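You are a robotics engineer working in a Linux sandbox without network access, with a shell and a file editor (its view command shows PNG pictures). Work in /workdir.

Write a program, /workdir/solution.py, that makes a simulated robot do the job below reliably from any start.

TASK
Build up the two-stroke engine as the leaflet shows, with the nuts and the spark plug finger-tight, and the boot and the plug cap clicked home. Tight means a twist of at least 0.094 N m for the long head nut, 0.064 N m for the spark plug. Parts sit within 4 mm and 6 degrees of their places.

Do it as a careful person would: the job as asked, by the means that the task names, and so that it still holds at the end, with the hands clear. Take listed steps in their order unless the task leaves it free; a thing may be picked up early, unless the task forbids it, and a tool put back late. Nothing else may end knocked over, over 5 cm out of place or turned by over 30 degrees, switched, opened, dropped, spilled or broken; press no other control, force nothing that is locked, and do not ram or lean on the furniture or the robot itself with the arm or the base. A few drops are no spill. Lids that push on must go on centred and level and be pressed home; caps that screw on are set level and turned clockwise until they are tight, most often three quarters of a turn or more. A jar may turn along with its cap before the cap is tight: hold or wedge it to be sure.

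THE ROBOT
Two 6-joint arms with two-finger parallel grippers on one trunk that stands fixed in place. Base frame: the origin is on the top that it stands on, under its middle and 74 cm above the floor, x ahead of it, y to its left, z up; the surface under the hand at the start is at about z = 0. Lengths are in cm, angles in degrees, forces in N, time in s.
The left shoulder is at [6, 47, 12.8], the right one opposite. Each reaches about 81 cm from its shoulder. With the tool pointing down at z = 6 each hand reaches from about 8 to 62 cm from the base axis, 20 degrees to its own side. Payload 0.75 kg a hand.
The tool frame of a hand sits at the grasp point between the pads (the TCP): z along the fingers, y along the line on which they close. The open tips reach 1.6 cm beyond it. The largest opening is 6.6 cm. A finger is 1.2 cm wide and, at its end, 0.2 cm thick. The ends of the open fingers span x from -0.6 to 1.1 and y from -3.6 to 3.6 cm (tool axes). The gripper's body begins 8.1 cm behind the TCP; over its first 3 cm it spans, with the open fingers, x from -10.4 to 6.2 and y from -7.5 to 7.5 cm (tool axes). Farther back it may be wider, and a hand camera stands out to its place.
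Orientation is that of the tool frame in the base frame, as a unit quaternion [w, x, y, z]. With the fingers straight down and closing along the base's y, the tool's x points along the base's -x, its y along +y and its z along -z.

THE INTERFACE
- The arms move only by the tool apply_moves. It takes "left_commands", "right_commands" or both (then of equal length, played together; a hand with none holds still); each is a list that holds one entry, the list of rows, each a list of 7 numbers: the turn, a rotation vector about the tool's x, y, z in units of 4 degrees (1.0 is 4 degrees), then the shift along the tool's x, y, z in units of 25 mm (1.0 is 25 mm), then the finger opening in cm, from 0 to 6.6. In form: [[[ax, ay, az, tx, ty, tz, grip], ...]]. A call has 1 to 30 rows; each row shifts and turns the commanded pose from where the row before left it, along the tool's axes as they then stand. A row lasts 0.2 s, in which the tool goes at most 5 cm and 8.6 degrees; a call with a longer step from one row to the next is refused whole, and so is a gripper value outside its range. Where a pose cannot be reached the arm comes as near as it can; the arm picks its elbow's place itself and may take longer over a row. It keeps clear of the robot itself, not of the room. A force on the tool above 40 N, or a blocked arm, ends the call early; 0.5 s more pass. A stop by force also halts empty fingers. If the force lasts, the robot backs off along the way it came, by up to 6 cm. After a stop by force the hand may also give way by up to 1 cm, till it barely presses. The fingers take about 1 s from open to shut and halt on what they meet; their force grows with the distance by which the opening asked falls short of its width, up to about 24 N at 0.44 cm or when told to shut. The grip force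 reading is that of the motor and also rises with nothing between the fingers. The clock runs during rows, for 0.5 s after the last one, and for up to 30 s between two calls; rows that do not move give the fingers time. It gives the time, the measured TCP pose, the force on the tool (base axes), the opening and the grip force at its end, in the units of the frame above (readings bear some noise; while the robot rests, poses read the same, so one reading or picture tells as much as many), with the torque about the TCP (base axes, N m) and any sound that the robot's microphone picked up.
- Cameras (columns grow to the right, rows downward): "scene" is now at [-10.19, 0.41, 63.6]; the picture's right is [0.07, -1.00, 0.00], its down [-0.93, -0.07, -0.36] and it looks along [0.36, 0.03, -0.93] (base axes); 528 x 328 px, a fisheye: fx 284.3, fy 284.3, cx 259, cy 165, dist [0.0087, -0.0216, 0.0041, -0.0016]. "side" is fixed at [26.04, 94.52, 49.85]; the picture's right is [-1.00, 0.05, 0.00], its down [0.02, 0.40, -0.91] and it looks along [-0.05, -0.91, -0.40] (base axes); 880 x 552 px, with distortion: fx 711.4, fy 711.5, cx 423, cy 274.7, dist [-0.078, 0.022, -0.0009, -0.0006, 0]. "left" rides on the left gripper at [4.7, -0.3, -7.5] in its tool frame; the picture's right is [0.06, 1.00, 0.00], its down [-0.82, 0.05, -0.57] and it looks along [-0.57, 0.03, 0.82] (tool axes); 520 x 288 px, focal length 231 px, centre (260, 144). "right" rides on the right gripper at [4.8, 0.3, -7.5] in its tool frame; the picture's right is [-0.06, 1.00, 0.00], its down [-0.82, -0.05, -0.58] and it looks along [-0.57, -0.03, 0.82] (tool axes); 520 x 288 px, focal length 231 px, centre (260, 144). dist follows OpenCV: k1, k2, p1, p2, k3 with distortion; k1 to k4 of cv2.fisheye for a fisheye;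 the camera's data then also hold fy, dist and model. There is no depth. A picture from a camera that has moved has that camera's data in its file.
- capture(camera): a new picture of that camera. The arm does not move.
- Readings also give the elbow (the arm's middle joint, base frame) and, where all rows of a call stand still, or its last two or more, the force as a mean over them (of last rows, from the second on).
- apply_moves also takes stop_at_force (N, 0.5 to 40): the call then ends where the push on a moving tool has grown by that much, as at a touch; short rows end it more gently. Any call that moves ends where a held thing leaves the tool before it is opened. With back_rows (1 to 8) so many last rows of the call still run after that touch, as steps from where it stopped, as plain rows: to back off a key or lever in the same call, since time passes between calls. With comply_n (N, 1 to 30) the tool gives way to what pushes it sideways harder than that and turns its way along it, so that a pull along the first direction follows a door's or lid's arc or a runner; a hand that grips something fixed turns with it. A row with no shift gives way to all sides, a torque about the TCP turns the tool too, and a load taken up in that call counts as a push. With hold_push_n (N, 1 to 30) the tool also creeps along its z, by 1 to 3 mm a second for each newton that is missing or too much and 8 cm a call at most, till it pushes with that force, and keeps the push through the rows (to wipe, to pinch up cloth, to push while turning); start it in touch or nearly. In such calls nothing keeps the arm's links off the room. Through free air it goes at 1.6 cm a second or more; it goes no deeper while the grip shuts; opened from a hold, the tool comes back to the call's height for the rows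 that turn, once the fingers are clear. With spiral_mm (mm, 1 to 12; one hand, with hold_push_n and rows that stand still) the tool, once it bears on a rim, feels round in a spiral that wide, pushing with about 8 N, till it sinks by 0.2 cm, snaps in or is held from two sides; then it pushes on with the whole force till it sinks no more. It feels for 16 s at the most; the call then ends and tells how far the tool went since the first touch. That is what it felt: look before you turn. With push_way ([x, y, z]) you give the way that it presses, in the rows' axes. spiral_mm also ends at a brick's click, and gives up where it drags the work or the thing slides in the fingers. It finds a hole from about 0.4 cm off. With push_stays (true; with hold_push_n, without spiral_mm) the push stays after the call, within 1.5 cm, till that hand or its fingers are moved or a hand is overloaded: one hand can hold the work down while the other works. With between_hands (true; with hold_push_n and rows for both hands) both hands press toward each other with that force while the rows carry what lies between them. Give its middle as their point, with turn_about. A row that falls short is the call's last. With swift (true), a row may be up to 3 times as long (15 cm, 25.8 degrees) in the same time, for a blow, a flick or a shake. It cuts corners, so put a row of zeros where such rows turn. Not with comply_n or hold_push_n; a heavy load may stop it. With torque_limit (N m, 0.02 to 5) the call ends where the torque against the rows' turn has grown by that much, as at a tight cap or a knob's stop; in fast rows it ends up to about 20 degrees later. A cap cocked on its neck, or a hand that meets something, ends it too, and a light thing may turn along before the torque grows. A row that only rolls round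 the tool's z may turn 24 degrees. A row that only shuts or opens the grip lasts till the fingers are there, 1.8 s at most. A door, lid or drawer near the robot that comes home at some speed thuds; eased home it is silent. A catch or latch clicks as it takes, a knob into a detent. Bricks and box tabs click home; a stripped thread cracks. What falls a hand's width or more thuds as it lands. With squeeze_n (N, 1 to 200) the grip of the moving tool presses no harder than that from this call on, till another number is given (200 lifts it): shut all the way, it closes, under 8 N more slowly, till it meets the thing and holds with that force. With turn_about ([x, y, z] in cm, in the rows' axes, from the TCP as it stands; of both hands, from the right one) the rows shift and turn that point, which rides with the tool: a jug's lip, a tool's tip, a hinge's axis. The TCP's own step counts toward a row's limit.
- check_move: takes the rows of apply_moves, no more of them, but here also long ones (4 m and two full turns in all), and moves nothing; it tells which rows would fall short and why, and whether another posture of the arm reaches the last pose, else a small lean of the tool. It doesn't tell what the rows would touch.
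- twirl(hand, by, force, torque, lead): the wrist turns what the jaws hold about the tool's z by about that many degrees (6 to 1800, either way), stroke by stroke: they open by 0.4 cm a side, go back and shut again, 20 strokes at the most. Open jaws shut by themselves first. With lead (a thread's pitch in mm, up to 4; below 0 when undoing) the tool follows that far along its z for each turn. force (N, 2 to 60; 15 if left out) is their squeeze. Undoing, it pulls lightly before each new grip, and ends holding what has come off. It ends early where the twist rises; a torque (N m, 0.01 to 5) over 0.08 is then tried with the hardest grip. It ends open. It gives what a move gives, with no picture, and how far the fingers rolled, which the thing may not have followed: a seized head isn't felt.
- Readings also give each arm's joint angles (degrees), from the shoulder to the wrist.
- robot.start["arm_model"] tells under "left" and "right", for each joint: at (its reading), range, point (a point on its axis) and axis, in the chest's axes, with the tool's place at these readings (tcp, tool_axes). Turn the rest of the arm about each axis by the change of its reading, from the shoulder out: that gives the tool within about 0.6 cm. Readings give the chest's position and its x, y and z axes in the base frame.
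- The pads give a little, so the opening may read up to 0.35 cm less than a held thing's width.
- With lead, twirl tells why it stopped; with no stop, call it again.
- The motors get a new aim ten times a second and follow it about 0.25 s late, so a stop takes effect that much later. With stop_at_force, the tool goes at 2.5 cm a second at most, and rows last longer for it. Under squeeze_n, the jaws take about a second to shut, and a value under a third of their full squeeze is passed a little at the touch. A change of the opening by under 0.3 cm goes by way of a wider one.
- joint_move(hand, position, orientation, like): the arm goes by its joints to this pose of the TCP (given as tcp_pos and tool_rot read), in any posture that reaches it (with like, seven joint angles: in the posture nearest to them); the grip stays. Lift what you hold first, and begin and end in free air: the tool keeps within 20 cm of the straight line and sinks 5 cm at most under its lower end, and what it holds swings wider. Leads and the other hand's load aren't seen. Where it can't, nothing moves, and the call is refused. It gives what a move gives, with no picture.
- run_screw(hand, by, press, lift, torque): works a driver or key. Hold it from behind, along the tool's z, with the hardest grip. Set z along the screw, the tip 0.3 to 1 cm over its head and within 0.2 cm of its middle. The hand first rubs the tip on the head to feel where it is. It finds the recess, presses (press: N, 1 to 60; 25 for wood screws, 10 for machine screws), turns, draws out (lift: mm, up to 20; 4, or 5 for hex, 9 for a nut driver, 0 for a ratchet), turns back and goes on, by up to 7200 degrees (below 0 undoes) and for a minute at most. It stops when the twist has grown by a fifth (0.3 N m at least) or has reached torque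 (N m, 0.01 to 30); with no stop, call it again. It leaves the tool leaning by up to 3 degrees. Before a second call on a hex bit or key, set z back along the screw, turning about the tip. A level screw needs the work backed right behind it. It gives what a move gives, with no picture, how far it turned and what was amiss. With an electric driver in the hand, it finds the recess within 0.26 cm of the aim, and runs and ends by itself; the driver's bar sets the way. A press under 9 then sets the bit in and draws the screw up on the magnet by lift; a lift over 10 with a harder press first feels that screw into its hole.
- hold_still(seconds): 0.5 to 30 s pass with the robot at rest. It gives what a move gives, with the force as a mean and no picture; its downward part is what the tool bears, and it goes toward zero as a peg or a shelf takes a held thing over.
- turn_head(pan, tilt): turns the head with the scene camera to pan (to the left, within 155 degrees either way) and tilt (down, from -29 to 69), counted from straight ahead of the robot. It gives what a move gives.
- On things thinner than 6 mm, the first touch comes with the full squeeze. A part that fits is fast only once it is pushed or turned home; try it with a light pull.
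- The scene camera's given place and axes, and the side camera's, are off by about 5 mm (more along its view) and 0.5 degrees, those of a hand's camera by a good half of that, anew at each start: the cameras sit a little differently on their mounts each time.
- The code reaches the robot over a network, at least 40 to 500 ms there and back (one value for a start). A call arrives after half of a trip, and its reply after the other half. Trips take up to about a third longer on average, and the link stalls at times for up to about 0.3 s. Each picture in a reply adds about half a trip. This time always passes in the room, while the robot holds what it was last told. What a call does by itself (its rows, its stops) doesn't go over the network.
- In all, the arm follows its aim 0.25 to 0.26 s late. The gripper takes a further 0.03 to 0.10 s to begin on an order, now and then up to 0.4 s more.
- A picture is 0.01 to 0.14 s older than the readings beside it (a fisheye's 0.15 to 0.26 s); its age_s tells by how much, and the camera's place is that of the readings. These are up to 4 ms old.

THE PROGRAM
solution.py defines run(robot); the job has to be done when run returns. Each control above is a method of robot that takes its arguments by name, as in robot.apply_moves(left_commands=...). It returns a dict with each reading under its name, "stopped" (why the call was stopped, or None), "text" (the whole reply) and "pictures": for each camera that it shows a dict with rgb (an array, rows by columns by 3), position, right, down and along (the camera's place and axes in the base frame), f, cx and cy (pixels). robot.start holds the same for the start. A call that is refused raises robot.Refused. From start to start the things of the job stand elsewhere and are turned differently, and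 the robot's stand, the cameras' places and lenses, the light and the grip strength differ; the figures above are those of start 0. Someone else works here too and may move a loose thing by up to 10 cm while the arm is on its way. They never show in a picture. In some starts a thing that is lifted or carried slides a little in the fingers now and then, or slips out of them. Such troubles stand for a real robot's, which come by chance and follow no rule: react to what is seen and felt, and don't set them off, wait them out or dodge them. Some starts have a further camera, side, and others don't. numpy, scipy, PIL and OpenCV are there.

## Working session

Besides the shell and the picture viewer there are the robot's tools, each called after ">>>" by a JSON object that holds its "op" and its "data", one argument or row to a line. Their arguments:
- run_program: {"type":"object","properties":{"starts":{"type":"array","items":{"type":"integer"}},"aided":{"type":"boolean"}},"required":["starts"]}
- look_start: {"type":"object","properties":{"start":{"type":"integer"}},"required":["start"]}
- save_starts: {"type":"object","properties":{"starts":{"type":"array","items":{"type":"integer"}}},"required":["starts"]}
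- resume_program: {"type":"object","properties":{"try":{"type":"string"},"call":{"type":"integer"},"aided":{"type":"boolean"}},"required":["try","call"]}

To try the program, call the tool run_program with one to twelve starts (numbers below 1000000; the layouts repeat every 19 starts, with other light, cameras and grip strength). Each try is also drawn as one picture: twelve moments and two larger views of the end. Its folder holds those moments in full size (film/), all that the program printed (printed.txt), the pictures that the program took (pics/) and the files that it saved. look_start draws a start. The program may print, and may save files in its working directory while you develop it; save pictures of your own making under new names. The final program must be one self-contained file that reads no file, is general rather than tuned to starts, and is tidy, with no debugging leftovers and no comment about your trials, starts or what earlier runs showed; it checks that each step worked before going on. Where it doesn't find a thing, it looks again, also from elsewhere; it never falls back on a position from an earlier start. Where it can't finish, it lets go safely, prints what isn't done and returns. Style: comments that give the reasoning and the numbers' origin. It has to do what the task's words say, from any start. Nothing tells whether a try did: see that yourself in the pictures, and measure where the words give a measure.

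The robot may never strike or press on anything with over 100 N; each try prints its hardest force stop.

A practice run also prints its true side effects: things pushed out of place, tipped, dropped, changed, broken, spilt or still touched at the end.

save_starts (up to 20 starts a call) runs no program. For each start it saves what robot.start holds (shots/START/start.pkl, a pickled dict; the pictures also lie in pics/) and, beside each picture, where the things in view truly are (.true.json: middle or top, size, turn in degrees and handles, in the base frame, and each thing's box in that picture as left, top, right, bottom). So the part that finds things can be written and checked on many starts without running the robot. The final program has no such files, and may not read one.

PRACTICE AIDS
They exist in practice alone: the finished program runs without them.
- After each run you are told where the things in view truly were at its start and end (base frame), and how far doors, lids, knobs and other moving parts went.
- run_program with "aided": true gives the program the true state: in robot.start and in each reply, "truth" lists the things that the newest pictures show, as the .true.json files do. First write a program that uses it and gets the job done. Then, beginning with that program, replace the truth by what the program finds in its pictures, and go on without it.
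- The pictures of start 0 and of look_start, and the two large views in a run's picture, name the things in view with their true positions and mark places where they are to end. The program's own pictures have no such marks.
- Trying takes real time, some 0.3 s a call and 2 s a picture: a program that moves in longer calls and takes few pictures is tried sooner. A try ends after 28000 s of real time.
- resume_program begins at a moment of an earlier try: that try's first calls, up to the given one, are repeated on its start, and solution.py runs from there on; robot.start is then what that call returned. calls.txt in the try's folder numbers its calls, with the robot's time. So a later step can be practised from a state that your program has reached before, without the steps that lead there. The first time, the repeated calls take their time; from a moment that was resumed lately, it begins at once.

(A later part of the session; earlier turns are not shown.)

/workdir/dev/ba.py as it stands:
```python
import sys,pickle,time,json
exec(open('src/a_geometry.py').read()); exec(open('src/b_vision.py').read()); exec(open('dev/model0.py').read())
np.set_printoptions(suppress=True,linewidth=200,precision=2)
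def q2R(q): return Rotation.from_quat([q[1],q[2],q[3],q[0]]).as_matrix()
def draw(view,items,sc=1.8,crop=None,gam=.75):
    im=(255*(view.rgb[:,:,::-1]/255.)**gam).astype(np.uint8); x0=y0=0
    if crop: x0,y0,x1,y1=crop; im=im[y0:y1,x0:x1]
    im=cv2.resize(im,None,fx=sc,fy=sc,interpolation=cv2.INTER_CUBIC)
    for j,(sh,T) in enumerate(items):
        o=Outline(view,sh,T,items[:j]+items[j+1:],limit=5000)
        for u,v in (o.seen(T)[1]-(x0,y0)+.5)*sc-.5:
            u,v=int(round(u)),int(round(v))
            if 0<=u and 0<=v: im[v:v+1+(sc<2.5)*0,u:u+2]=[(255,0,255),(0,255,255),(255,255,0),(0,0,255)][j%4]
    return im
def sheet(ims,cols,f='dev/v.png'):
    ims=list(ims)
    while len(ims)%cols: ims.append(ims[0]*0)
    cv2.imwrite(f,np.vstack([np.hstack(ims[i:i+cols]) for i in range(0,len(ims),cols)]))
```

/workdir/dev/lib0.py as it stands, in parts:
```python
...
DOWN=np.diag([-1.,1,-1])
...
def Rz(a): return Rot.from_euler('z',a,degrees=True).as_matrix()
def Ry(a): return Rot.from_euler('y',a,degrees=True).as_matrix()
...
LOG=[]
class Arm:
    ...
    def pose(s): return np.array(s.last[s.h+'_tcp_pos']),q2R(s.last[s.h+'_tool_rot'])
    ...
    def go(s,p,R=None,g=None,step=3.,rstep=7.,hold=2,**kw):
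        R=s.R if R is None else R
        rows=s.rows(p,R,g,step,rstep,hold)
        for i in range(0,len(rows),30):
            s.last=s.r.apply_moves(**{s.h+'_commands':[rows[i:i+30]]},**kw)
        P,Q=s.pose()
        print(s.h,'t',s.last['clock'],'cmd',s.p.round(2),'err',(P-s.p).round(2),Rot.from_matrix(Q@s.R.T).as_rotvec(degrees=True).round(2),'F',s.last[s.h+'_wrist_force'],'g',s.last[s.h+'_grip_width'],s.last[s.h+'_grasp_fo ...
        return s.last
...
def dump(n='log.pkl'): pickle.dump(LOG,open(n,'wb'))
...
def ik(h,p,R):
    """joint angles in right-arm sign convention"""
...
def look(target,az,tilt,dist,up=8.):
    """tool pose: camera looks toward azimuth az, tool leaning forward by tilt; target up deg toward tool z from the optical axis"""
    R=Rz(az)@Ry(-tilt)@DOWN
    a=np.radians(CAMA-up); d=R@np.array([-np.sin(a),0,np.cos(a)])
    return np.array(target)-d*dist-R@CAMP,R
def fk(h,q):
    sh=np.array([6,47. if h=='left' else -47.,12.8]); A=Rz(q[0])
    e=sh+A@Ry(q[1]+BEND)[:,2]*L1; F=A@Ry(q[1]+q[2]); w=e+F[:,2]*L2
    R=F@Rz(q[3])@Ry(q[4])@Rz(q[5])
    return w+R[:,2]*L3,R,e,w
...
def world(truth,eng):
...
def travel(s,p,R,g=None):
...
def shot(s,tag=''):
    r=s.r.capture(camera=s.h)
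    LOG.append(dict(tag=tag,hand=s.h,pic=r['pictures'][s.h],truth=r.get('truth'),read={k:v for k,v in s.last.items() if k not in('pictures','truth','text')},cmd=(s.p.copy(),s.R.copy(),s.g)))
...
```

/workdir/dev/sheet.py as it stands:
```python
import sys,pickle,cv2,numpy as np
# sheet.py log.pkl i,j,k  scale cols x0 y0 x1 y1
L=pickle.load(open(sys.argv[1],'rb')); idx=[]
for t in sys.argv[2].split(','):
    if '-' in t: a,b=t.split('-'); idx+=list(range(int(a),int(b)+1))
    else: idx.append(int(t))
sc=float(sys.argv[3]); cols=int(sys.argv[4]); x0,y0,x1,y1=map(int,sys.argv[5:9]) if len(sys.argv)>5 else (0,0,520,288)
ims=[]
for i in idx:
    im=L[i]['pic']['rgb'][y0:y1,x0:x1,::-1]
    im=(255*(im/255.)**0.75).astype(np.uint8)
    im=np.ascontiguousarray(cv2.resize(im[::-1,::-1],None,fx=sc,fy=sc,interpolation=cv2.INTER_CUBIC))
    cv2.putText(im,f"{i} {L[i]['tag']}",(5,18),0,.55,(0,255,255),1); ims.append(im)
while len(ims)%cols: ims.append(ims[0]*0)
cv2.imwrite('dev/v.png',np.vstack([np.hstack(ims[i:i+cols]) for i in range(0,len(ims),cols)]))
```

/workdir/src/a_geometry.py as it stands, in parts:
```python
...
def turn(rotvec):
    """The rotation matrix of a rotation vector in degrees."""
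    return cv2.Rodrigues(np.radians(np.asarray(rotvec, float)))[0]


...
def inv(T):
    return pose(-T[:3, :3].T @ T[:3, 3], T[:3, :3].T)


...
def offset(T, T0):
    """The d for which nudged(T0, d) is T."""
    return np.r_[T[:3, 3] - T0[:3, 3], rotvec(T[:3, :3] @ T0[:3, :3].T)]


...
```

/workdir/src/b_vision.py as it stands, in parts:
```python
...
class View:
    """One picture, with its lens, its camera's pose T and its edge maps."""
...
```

View /workdir/dev/v.png

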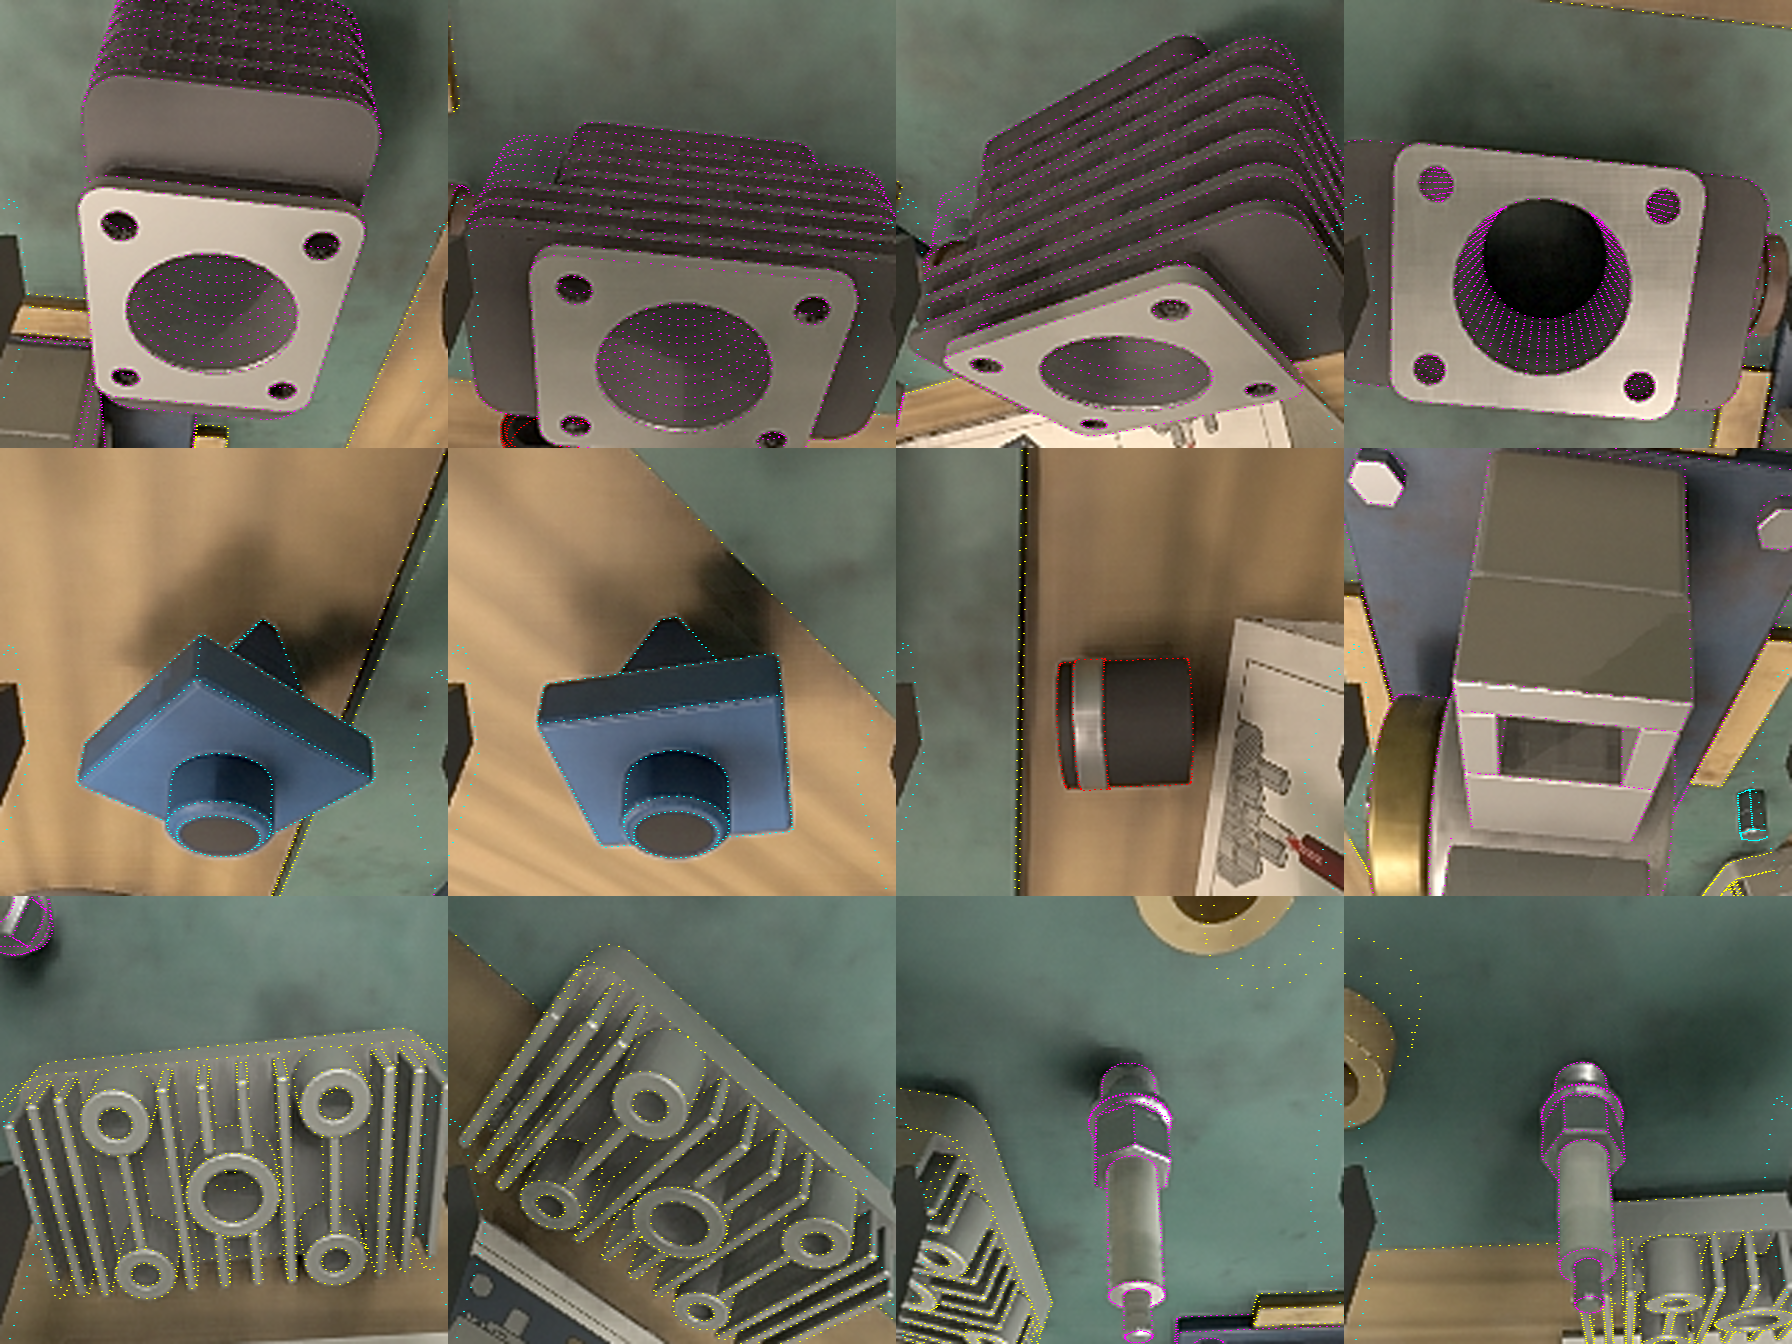

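```bash
cd /workdir; cat > dev/t.py <<'E'
exec(open('dev/lib0.py').read());exec(open('dev/ba.py').read())
from scipy.optimize import least_squares
L=pickle.load(open('runs/004_start0/log.pkl','rb')); cams,_,_=pickle.load(open('dev/ba0.pkl','rb'))
def toolT(l): h=l['hand']; return pose(l['read'][h+'_tcp_pos'],q2R(l['read'][h+'_tool_rot']))
for h in('left','right'):
    ids=[i for i,l in enumerate(L) if l['hand']==h and i not in(11,12,13,14,16,17,55,56,57,58,59,60,0,42,44)]
    D=[]
    for i in ids:
        l=L[i];T=toolT(l);C=View(l['pic']).T; q=ik(h,T[:3,3],T[:3,:3]); qc=ik(h,*l['cmd'][:2]); D.append((T,inv(T)@C,q,qc-q,cams[i],i))
    M0=np.mean([d[1] for d in D],0); print(h,M0.round(4), np.std([d[1] for d in D],0).max())
    def grav(q):
        p,R,e,w=fk(h,q); sh=np.array([6,47. if h=='left' else -47.,12.8]); A=Rz(q[0]); F=A@Ry(q[1]+q[2])
        ax=[(sh,Z),(sh,A[:,1]),(e,A[:,1]),(w,F[:,2]),(w,(F@Rz(q[3]))[:,1]),(w,R[:,2])]
        ms=[((sh+e)/2,.8,1),((e+w)/2,.7,2),(p-R[:,2]*11,.8,5)]
        return np.array([sum(np.cross(c-o,[0,0,-m*9.81])@a/100 for c,m,k in ms if k>=j) for j,(o,a) in enumerate(ax)])
    G=[grav(d[2]) for d in D]
    def res(x,on):
        x=x*on; out=[]
        for (T,M,q,dq,C,i),g in zip(D,G):
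            p,R,_,_=fk(h,q+x[:6]+x[12:18]*g+x[18:24]*np.sign(dq)+x[36:42]*dq); Tt=pose(p,R)
            Tt=pose(Tt[:3,3],turn(x[24:27])@Tt[:3,:3]); Tt[:3,3]+=x[27:30]
            Tt=Tt@pose(x[30:33],turn(x[33:36]))
            out.append(offset(C@inv(M@pose(x[6:9],turn(x[9:12]))),Tt))
        return np.array(out)
    W=np.array([10,10,10,5,5,5])
    for name,sl in dict(mount=[(6,12)],joint=[(0,12)],sag=[(0,18)],back=[(0,24)],lin=[(0,18),(36,42)],worldrot=[(6,12),(24,30)],wj=[(0,12),(24,30)],all=[(0,30)]).items():
        on=np.zeros(42)
        for a,b in sl: on[a:b]=1
        r=least_squares(lambda x:np.r_[(res(x,on)*W).ravel(),x*.3],np.zeros(42),loss='soft_l1'); e=res(r.x,on)
        print(name,np.sqrt((e**2).mean(0)),'med',np.median(abs(e),0)); 
        if name in('joint','sag','back','worldrot','all'): print('   ',[r.x[a:a+6].round(2).tolist() for a in range(0,42,6) if on[a]])
    if h=='left':
      for d,g in zip(D,G): print(d[5],d[2].round(0),d[3].round(1),g.round(1),offset(d[4]@inv(d[1]),d[0]))
E
time python3 dev/t.py
```

```text
left [[ 0.06 -0.82 -0.57  4.76]
 [ 1.    0.05  0.03 -0.28]
 [-0.   -0.58  0.82 -7.48]
 [ 0.    0.    0.    1.  ]] 0.02796520364615616
mount [0.27 0.16 0.18 1.38 1.27 0.68] med [0.25 0.11 0.09 1.29 1.25 0.44]
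joint [0.04 0.04 0.05 0.15 0.08 0.06] med [0.03 0.03 0.02 0.05 0.06 0.03]
    [[0.67, -0.34, 0.33, -2.41, -0.44, -0.26], [-0.21, -0.1, 0.07, 0.1, 0.02, -0.07]]
sag [0.04 0.04 0.04 0.16 0.08 0.06] med [0.03 0.03 0.01 0.07 0.06 0.03]
    [[0.67, -0.48, 0.59, -2.41, -0.44, -0.25], [-0.21, -0.1, 0.07, 0.1, 0.03, -0.07], [-0.0, 0.03, -0.08, 0.07, 0.02, 0.0]]
back [0.05 0.04 0.04 0.15 0.08 0.06] med [0.03 0.03 0.01 0.07 0.06 0.03]
    [[0.67, -0.49, 0.51, -1.2, -0.44, -0.26], [-0.21, -0.1, 0.07, 0.1, 0.02, -0.07], [0.0, 0.04, -0.06, 0.07, 0.03, -0.0], [0.0, -0.01, 0.01, 1.2, -0.02, 0.01]]
lin [0.05 0.04 0.04 0.15 0.08 0.06] med [0.03 0.03 0.02 0.07 0.06 0.03]
worldrot [0.16 0.12 0.18 0.38 0.45 0.53] med [0.13 0.1  0.1  0.28 0.31 0.31]
    [[-0.2, -0.04, -0.05, 0.08, 0.09, -0.09], [-1.44, 1.79, 1.69, -0.24, -0.15, -0.07]]
wj [0.03 0.02 0.03 0.14 0.08 0.06] med [0.02 0.01 0.01 0.04 0.05 0.02]
all [0.03 0.02 0.03 0.14 0.08 0.06] med [0.02 0.01 0.01 0.04 0.05 0.02]
    [[0.87, 0.08, -0.26, -1.21, -0.26, -0.13], [-0.21, -0.08, 0.04, 0.11, 0.05, -0.11], [0.0, -0.0, -0.01, -0.15, -0.14, -0.0], [0.01, -0.01, -0.0, 1.21, -0.01, 0.0], [0.02, -0.0, -0.11, -0.24, 0.17, -0.11]]
1 [-34.   3. 119.  -5.  82. -12.] [ 0.3  0.3 -0.1 -0.5 -0.1 -0. ] [ 0.   4.   2.6  0.1 -0.3  0. ] [-0.4  -0.55 -0.09 -1.86  0.74  2.31]
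2 [-36. -14. 137.   1.  58.  53.] [-0.3 -0.6  0.8 -0.6 -0.6  0.6] [ 0.   2.6  2.8 -0.  -0.  -0. ] [-0.42 -0.25 -0.11 -1.8   0.83  2.33]
3 [-57. -21. 149.  25.  44. -74.] [-0.7 -0.3  0.2 -0.2 -0.3 -0.7] [ 0.   1.8  2.8 -0.2  0.1  0. ] [-0.46 -0.19 -0.27 -1.46  1.45  2.43]
4 [ -43.  -12.  134.    1.   57. -103.] [ 0.2 -0.3  1.1 -0.8 -0.6 -0. ] [ 0.   2.8  2.9 -0.   0.   0. ] [-0.1  -0.38 -0.1  -1.96  1.09  2.33]
5 [-53.  20.  82.  -1. 107.  -3.] [-0.2 -0.3  0.5 -0.8  0.   0.4] [ 0.   5.9  3.   0.  -0.4 -0. ] [-0.56 -0.23 -0.12 -1.64  1.65  1.52]
6 [-40. -13. 127. -13.  58.  56.] [ 0.1 -0.9  0.6 -0.9 -0.1  0.6] [0.  3.  3.2 0.1 0.1 0. ] [-0.28 -0.27  0.06 -1.94  1.27  2.03]
7 [-65.  -7. 120.  11.  64. -70.] [-0.5 -0.  -0.4 -0.5 -0.2 -0.2] [ 0.   3.6  3.2 -0.1  0.  -0. ] [-0.43 -0.28 -0.21 -1.41  2.    1.96]
8 [-66. -25. 146.  24.  35. -43.] [-0.3 -0.5 -0.1 -1.6 -0.1  1.1] [ 0.   1.9  3.2 -0.1  0.3  0. ] [-0.4  -0.11 -0.18 -1.33  1.82  2.08]
9 [ -48.   -4.  113.  -15.   68. -102.] [ 0.5 -0.2 -0.2 -1.  -0.2  0.3] [0.  4.  3.2 0.2 0.  0. ] [-0.02 -0.43  0.11 -1.9   1.45  1.93]
10 [-64.  -6. 117.  21.  62. 107.] [-0.3 -0.8  0.  -0.8 -0.1  0.4] [ 0.   3.8  3.3 -0.2  0.1 -0. ] [-0.32  0.22 -0.29 -1.47  1.79  1.73]
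15 [-72. -14. 135.   1.  59.  17.] [ 0.1 -0.1 -0.2 -0.8  0.1  0.6] [ 0.   2.6  2.9 -0.  -0.  -0. ] [-0.74 -0.13 -0.1  -0.94  1.7   2.26]
18 [-69.   3.  99.   1.  78.  21.] [ 0.2 -0.6  0.5 -0.8 -0.6  0.8] [ 0.   4.7  3.3 -0.  -0.  -0. ] [-0.6  -0.09 -0.06 -1.05  2.15  1.49]
19 [-59. -12. 130. -23.  40.  46.] [ 0.2 -0.5 -0.1 -1.4 -0.2  0.7] [0.  3.2 3.3 0.2 0.2 0. ] [-0.15 -0.16  0.15 -1.3   1.82  2.17]
20 [-77.  -8. 121.  12.  51. -33.] [-0.2  0.  -0.9 -0.8 -0.2  0. ] [ 0.   3.6  3.3 -0.1  0.2  0. ] [-0.41 -0.18 -0.08 -0.33  2.34  1.63]
21 [-56.  -1. 112. -19.  62.  72.] [ 0.2 -0.  -0.5 -1.4 -0.3  0.6] [0.  4.3 3.2 0.2 0.1 0. ] [-0.28 -0.16  0.15 -1.38  1.64  1.91]
22 [ -59.  -14.  121.  -23.   45. -137.] [-0.5 -0.5 -0.1 -1.  -0.1 -0.1] [ 0.   3.3  3.6  0.2  0.3 -0. ] [ 0.2  -0.22  0.25 -1.64  1.84  1.84]
23 [-59. -15. 123. -29.  41.  47.] [ 0.2 -0.6 -0.3 -1.1  0.2  0.7] [ 0.   3.2  3.6  0.2  0.3 -0. ] [-0.14 -0.14  0.27 -1.44  1.93  1.88]
24 [-82. -12. 113.  15.  52. -28.] [ 0.2  0.1 -1.3 -1.3  0.2  0.7] [ 0.   3.6  3.6 -0.1  0.3 -0. ] [-0.44 -0.09 -0.17 -0.81  2.45  1.38]
25 [-52.   2.  97. -28.  71.  75.] [ 0.4  0.4 -1.2 -1.1  0.5  0.4] [ 0.   4.8  3.5  0.3  0.1 -0. ] [-0.24 -0.11  0.32 -1.7   1.69  1.52]
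26 [-74.  12.  65.   1. 105.  -4.] [ 0.2 -0.1 -1.4 -0.9  0.5 -0.2] [ 0.   5.5  3.3 -0.  -0.  -0. ] [-0.62 -0.09 -0.15 -1.07  2.06  0.45]
27 [-75.  -5.  90.   4.  61. 174.] [ 0.  -1.  -0.4 -0.9  0.1  0.5] [ 0.   4.4  3.8 -0.   0.4 -0. ] [-0.04  0.01 -0.01 -1.32  2.25  0.8 ]
28 [-63. -11. 113. -29.  42.  44.] [ 0.3 -0.9 -0.2 -1.   0.1 -0.4] [ 0.   3.8  3.7  0.2  0.4 -0. ] [-0.12 -0.08  0.18 -1.51  2.    1.54]
29 [-77.   3.  85.   7.  75. -18.] [-0.1 -0.8 -0.7 -1.  -0.   0.1] [ 0.   5.   3.6 -0.1  0.2  0. ] [-0.54 -0.16 -0.13 -0.99  2.4   0.87]
30 [-75.  -2.  91.   4.  58. 174.] [ 0.5 -1.  -0.4 -1.2 -0.   0.7] [ 0.   4.7  3.8 -0.   0.4 -0. ] [ 0.01  0.02 -0.   -1.35  2.27  0.93]
right [[-0.06 -0.82 -0.57  4.76]
 [ 1.   -0.05 -0.03  0.33]
 [ 0.   -0.57  0.82 -7.49]
 [ 0.    0.    0.    1.  ]] 0.03012092686348954
mount [0.11 0.15 0.1  0.7  0.6  0.46] med [0.07 0.1  0.06 0.46 0.41 0.39]
joint [0.03 0.04 0.06 0.11 0.12 0.05] med [0.01 0.03 0.03 0.1  0.11 0.05]
    [[0.38, 0.08, 0.28, -1.21, -0.7, 0.31], [-0.16, -0.26, -0.05, -0.18, -0.09, 0.34]]
sag [0.03 0.04 0.05 0.1  0.12 0.05] med [0.02 0.02 0.02 0.07 0.09 0.04]
    [[0.38, 0.19, 0.09, -1.23, -0.74, 0.28], [-0.16, -0.25, -0.06, -0.16, -0.11, 0.37], [-0.0, -0.02, 0.06, -0.34, -0.03, 0.0]]
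back [0.03 0.04 0.05 0.1  0.12 0.05] med [0.02 0.02 0.02 0.07 0.09 0.05]
    [[0.38, 0.19, 0.12, -1.22, -0.74, 0.28], [-0.16, -0.25, -0.06, -0.16, -0.1, 0.37], [-0.0, -0.02, 0.06, -0.34, -0.01, 0.0], [-0.0, -0.01, -0.01, -0.02, -0.01, -0.01]]
lin [0.02 0.04 0.05 0.09 0.11 0.05] med [0.02 0.03 0.02 0.06 0.08 0.03]
worldrot [0.08 0.13 0.09 0.26 0.16 0.34] med [0.03 0.08 0.08 0.14 0.1  0.29]
    [[-0.15, -0.25, -0.04, -0.13, -0.26, 0.71], [-0.3, -1.22, 0.69, 0.11, 0.01, -0.19]]
wj [0.02 0.03 0.05 0.09 0.11 0.05] med [0.02 0.02 0.03 0.05 0.07 0.04]
all [0.03 0.03 0.05 0.09 0.11 0.05] med [0.02 0.02 0.02 0.07 0.07 0.04]
    [[0.36, 0.36, 0.11, -1.16, -0.72, 0.26], [-0.17, -0.27, -0.03, -0.16, -0.05, 0.34], [0.0, -0.03, 0.06, -0.21, -0.01, -0.0], [0.0, -0.0, -0.0, 0.0, 0.0, -0.01], [0.09, -0.16, -0.05, -0.01, -0.0, 0.13]]
real	1m20.050s
user	1m34.702s
sys	0m0.492s
```

```bash
cd /workdir
cat > dev/e3.py <<'E'
def run(robot):
    A={h:Arm(robot,h) for h in('left','right')}; l,r=A['left'],A['right']
    for a in(l,r): a.R=DOWN.copy()
    T=robot.start['truth']; g=[t for t in T if t['name'].startswith('green')][0]['centre']; eng=(g[0]+6,g[1]-30)
    world(T,eng); first=eng[0]<30
    l.travel([28,45,30],DOWN); r.travel([25,-45,30],DOWN)
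    def around(a,tag,t,L):
        for az,tilt,dist in L:
            if a.travel(*look(t,az,tilt,dist)): a.shot(f'{tag} {az} {tilt}')
    def find(n): return [t for t in T if n in t['name']]
    if first:
        around(l,'reed',find('reed')[0]['centre'],[(-90,-25,15),(-120,20,15),(-30,20,15),(30,10,15),(170,10,16)])
        around(l,'boot',find('boot')[0]['centre'],[(-45,-30,15),(-70,10,15)])
        around(l,'barrel',find('barrel')[0]['centre'],[(-30,10,17),(-80,20,17),(0,35,19)])
        around(r,'plug',find('plug')[0]['centre'],[(90,-30,13),(40,0,14),(100,20,14)])
        # fingers against the leaflet / wood
        l.travel(*look([eng[0]+29,5,12],-30,15,17))
        for o in(6.6,5,3,1.5,0,6.6):
            l.go(l.p,g=o,hold=6); l.shot(f'finger {o}')
        l.travel([28,45,30],DOWN)
        r.travel(*look([eng[0]+29,-12,12],30,15,17))
        for o in(6.6,5,3,1.5,0,6.6):
            r.go(r.p,g=o,hold=6); r.shot(f'finger {o}')
        # the right hand seen by the left
        l.travel([25,22,30],Rz(-90)@Ry(-50)@DOWN)
        for yaw,tilt in((0,0),(90,0),(180,0),(45,0),(-90,0)):
            if r.travel([25,-12,27],Rz(yaw)@DOWN): l.shot(f'hand {yaw}'); LOG[-1]['other']=r.pose(); print(yaw,r.last['right_joint angles'])
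    else:
        around(r,'nut',[t for t in find('nut') if t['tilt']>50][0]['centre'],[(90,-30,13),(40,0,13),(120,10,13),(70,25,14)])
        l.travel([eng[0],eng[1]+8,27],Rz(-90)@Ry(-35)@DOWN); p0=l.p.copy()
        def rd(tag): P,Q=l.pose(); q=ik('left',P,Q); qc=ik('left',l.p,l.R); LOG.append(dict(tag=tag,P=P,Q=Q,cmd=(l.p.copy(),l.R.copy()),read=l.last['left_joint angles'],F=l.last['left_wrist_force'],Tq=l.last['left_ft_torque'])); print(tag,(l.p-p0).round(2),(P-p0).round(2),(q-qc).round(2),l.last['left_wrist_force'])
        def mv(ps,tag,hold=1):
            rows=[]
            for p in ps: rows+=l.rows(p,l.R,hold=0)
            l.last=robot.apply_moves(left_commands=[rows+[[0]*6+[6.6]]*hold]); rd(tag)
        rd('arrived')
        for s in(1,3,8): l.last=robot.hold_still(seconds=s); rd(f'still {s}')
        for ax in range(3):
            for d in [.1]*8+[-.1]*12+[.1]*4: mv([l.p+np.eye(3)[ax]*d],f'ax{ax}')
        for k in range(4):
            mv([p0+np.random.default_rng(k).normal(size=3)],'away')
            q0=ik('left',p0,l.R); R0=l.R.copy(); rows=[]
            for i,amp in enumerate([1.5,1.2,.95,.75,.6,.45,.33,.22,.12,0]):
                p,R,_,_=fk('left',q0+amp*(-1)**i*np.array([.5,-.7,1,1,1,1])); rows+=l.rows(p,R,step=5,rstep=8.5,hold=k%2)
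            l.last=robot.apply_moves(left_commands=[rows]); rd('dither')
    dump()
E
sed -i 's/^        print(s.h,.t.,s.last/        if 0: print(s.h,"t",s.last/' dev/lib0.py; cat dev/lib0.py dev/e3.py > solution.py
```

```text
(no output)
```

>>> {"op": "run_program", "data": {
  "starts": [10,13],
  "aided": true
}}

```text
start 10: the program ran to its end; ended at 122 s after 61 calls; force stops 0; side effects: none; picture: runs/005_start10/film.png
truly, at the start (base frame, cm): green base gasket middle [23.5, 31.5, 2.0], turned -90.0 degrees; finned cylinder barrel middle [46.6, 32.7, 3.8], turned 5.0 degrees; copper head gasket middle [35.0, 31.5, 2.0], turned -90.0 degrees; cylinder head middle [41.7, -18.5, 2.3], turned 136.0 degrees; thick head washer middle [22.0, -16.0, 2.0], turned -90.0 degrees; thick head washer middle [22.0, -21.0, 2.0], turned -90.0 degrees; thick head washer middle [22.0, -26.0, 2.0], turned -90.0 degrees; reed valve block middle [20.3, 16.5, 2.6], turned -159.0 degrees; long head nut middle [33.6, -32.9, 2.1], turned 125.0 degrees; long head nut middle [18.3, 8.4, 2.1], turned -1.0 degrees; long head nut middle [37.3, -32.8, 2.1], turned -70.0 degrees; long head nut middle [19.6, -36.2, 2.1], turned -45.0 degrees; spark plug middle [12.5, -13.5, 0.8], turned -50.0 degrees; red plug cap middle [17.8, -20.6, 3.6], turned 53.0 degrees; rubber inlet boot middle [43.0, 10.1, 2.5], turned 104.0 degrees; crankcase middle [29.5, 1.5, 11.5], turned -90.0 degrees
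truly, at the end (base frame, cm): green base gasket middle [23.5, 31.5, 2.0], turned -90.0 degrees; finned cylinder barrel middle [46.6, 32.7, 3.8], turned 5.0 degrees; copper head gasket middle [35.0, 31.5, 2.0], turned -90.0 degrees; cylinder head middle [41.7, -18.5, 2.3], turned 136.0 degrees; thick head washer middle [22.0, -16.0, 2.0], turned -90.0 degrees; thick head washer middle [22.0, -21.0, 2.0], turned -90.0 degrees; thick head washer middle [22.0, -26.0, 2.0], turned -90.0 degrees; thick head washer middle [22.0, -31.0, 2.0], turned -90.0 degrees; reed valve block middle [20.3, 16.5, 2.6], turned -159.0 degrees; long head nut middle [33.6, -32.9, 2.1], turned 125.0 degrees; long head nut middle [18.3, 8.4, 2.1], turned -1.0 degrees; long head nut middle [37.3, -32.8, 2.1], turned -70.0 degrees; long head nut middle [19.6, -36.2, 2.1], turned -45.0 degrees; spark plug middle [12.5, -13.5, 0.8], turned -50.0 degrees; red plug cap middle [17.8, -20.6, 3.6], turned 53.0 degrees; rubber inlet boot middle [43.0, 10.1, 2.5], turned 104.0 degrees
blocked [17.679316   14.98694739  8.03404057] 0.9678579090077231
no ik [43.83071107  9.26928893  8.60785953]
no ik [54.32241216  7.41193146 18.63824305]
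0 [61.3, 10.2, 0.0, 69.5, 0.1, 101.9, 60.8]
90 [61.5, 9.8, 0.0, 70.3, 0.1, 101.6, -28.1]
180 [61.5, 9.7, 0.0, 70.4, 0.1, 101.6, -118.6]
45 [61.5, 9.6, 0.0, 70.6, 0.0, 101.5, 16.0]
-90 [61.5, 9.6, 0.0, 70.6, 0.0, 101.4, 150.6]

start 13: the program ran to its end; ended at 142 s after 88 calls; force stops 0; side effects: none; picture: runs/005_start13/film.png
truly, at the start (base frame, cm): green base gasket middle [28.5, 36.5, 2.0], turned -90.0 degrees; finned cylinder barrel middle [48.1, 11.7, 4.2], turned -68.0 degrees; copper head gasket middle [40.0, 36.5, 2.0], turned -90.0 degrees; cylinder head middle [40.5, -40.3, 1.4], turned 81.0 degrees; thick head washer middle [27.0, -11.0, 2.0], turned -90.0 degrees; thick head washer middle [27.0, -16.0, 2.0], turned -90.0 degrees; thick head washer middle [27.0, -21.0, 2.0], turned -90.0 degrees; thick head washer middle [27.0, -26.0, 2.0], turned -90.0 degrees; reed valve block middle [24.5, 23.4, 3.3], turned 21.0 degrees; long head nut middle [5.9, -18.7, 1.2], turned 141.0 degrees; long head nut middle [20.9, -12.5, 1.2], turned 126.0 degrees; long head nut middle [20.6, -9.1, 0.7], turned -90.0 degrees; long head nut middle [44.5, -22.0, 2.1], turned -62.0 degrees; spark plug middle [54.7, -22.8, 0.8], turned -80.0 degrees; red plug cap middle [24.2, -4.5, 3.6], turned -109.0 degrees; rubber inlet boot middle [13.8, 18.5, 1.6], turned 34.0 degrees
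truly, at the end (base frame, cm): green base gasket middle [28.5, 36.5, 2.0], turned -90.0 degrees; finned cylinder barrel middle [48.1, 11.7, 4.2], turned -68.0 degrees; copper head gasket middle [40.0, 36.5, 2.0], turned -90.0 degrees; cylinder head middle [40.5, -40.3, 1.4], turned 81.0 degrees; thick head washer middle [27.0, -11.0, 2.0], turned -90.0 degrees; thick head washer middle [27.0, -16.0, 2.0], turned -90.0 degrees; thick head washer middle [27.0, -21.0, 2.0], turned -90.0 degrees; thick head washer middle [27.0, -26.0, 2.0], turned -90.0 degrees; reed valve block middle [24.5, 23.4, 3.3], turned 21.0 degrees; long head nut middle [5.9, -18.7, 1.2], turned 141.0 degrees; long head nut middle [20.9, -12.5, 1.2], turned 126.0 degrees; long head nut middle [20.6, -9.1, 0.7], turned -90.0 degrees; spark plug middle [54.7, -22.8, 0.8], turned -80.0 degrees; red plug cap middle [24.2, -4.5, 3.6], turned -109.0 degrees; rubber inlet boot middle [13.8, 18.5, 1.6], turned 34.0 degrees; crankcase middle [34.5, 6.5, 11.5], turned -90.0 degrees
35 -0.1   1.64  0.23] [-5.5, 3.2, -5.6]
ax2 [0.  0.  0.7] [-0.15  0.22  0.33] [ 0.26  0.6  -0.35 -0.08  1.64  0.07] [-4.5, 3.4, -7.0]
ax2 [0.  0.  0.8] [-0.13  0.19  0.64] [ 0.21  0.62 -0.78  0.05  1.88  0.  ] [-6.0, 4.6, -5.8]
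ax2 [0.  0.  0.7] [-0.11  0.18  0.67] [ 0.27  0.62 -0.97 -0.08  1.99  0.  ] [-0.6, 1.6, -1.7]
ax2 [0.  0.  0.6] [-0.09  0.17  0.68] [ 0.22  0.65 -1.25  0.09  2.16 -0.17] [0.7, -0.7, 0.5]
ax2 [0.  0.  0.5] [-0.05  0.15  0.67] [ 0.25  0.59 -1.28  0.04  2.   -0.22] [4.1, -3.8, 3.5]
ax2 [0.  0.  0.4] [0.   0.15 0.61] [ 0.28  0.64 -1.41  0.07  2.05 -0.39] [4.0, -4.4, 4.6]
ax2 [0.  0.  0.3] [0.03 0.16 0.56] [ 0.27  0.59 -1.45  0.18  2.   -0.42] [5.6, -2.8, 3.7]
ax2 [0.  0.  0.2] [0.02 0.15 0.43] [ 0.23  0.64 -1.5   0.25  2.06 -0.58] [4.9, -3.6, 4.9]
ax2 [0.  0.  0.1] [0.02 0.17 0.3 ] [ 0.25  0.59 -1.37  0.23  1.98 -0.59] [5.0, -4.4, 3.7]
ax2 [0. 0. 0.] [0.   0.19 0.2 ] [ 0.26  0.63 -1.45  0.27  2.16 -0.57] [4.3, -4.4, 4.4]
ax2 [ 0.   0.  -0.1] [0.01 0.19 0.18] [ 0.21  0.63 -1.64  0.43  2.27 -0.72] [3.0, -3.0, 3.5]
ax2 [ 0.   0.  -0.2] [0.03 0.2  0.13] [ 0.26  0.61 -1.67  0.38  2.28 -0.51] [3.9, -2.4, 4.3]
ax2 [ 0.   0.  -0.3] [ 0.03  0.21 -0.05] [ 0.26  0.63 -1.58  0.42  2.24 -0.65] [4.9, -4.1, 4.9]
ax2 [ 0.   0.  -0.4] [ 0.08  0.2  -0.21] [ 0.29  0.65 -1.45  0.36  2.03 -0.52] [4.6, -3.1, 5.1]
ax2 [ 0.   0.  -0.3] [ 0.07  0.21 -0.23] [ 0.28  0.59 -1.16  0.35  1.77 -0.57] [2.2, -2.0, 2.6]
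ax2 [ 0.   0.  -0.2] [-0.01  0.24 -0.23] [ 0.31  0.61 -1.02  0.23  1.92 -0.35] [-0.7, 0.3, -0.8]
ax2 [ 0.   0.  -0.1] [-0.06  0.27 -0.24] [ 0.29  0.56 -0.78  0.22  1.86 -0.29] [-4.5, 2.7, -3.6]
ax2 [0. 0. 0.] [-0.1   0.29 -0.24] [ 0.27  0.63 -0.74  0.27  2.   -0.24] [-5.2, 3.2, -5.8]
away [ 0.13 -0.13  0.64] [-0.04  0.21  0.63] [ 0.27  0.23 -0.61  0.24  1.84 -0.01] [-7.3, 5.5, -5.7]
dither [ 0. -0. -0.] [ 0.01  0.26 -0.13] [ 0.28  0.66 -0.96  0.38  1.89 -0.44] [1.8, -1.8, 0.9]
away [0.35 0.82 0.33] [ 0.28  0.87 -0.16] [-0.06  0.96 -0.68  0.41  1.51 -0.71] [1.2, -2.7, -2.0]
dither [ 0. -0. -0.] [ 0.02  0.29 -0.13] [ 0.35  0.58 -0.82  0.3   1.77 -0.24] [2.4, -0.4, 0.6]
away [ 0.19 -0.52 -0.41] [ 0.1  -0.1  -0.32] [ 0.38  0.14 -0.7   0.37  1.87 -0.15] [-4.4, 4.4, -2.0]
dither [ 0. -0. -0.] [-0.16  0.15 -0.22] [ 0.05  0.66 -0.78  0.29  1.84 -0.26] [-1.7, 2.0, -3.1]
away [ 2.04 -2.56  0.42] [ 1.97 -2.12  0.28] [ 0.49  0.18 -0.26 -0.02  1.56  0.23] [-8.0, 7.1, -6.3]
dither [ 0. -0. -0.] [ 0.09  0.27 -0.26] [ 0.32  0.67 -0.71  0.41  1.52 -0.33] [5.4, -3.4, 2.0]
```

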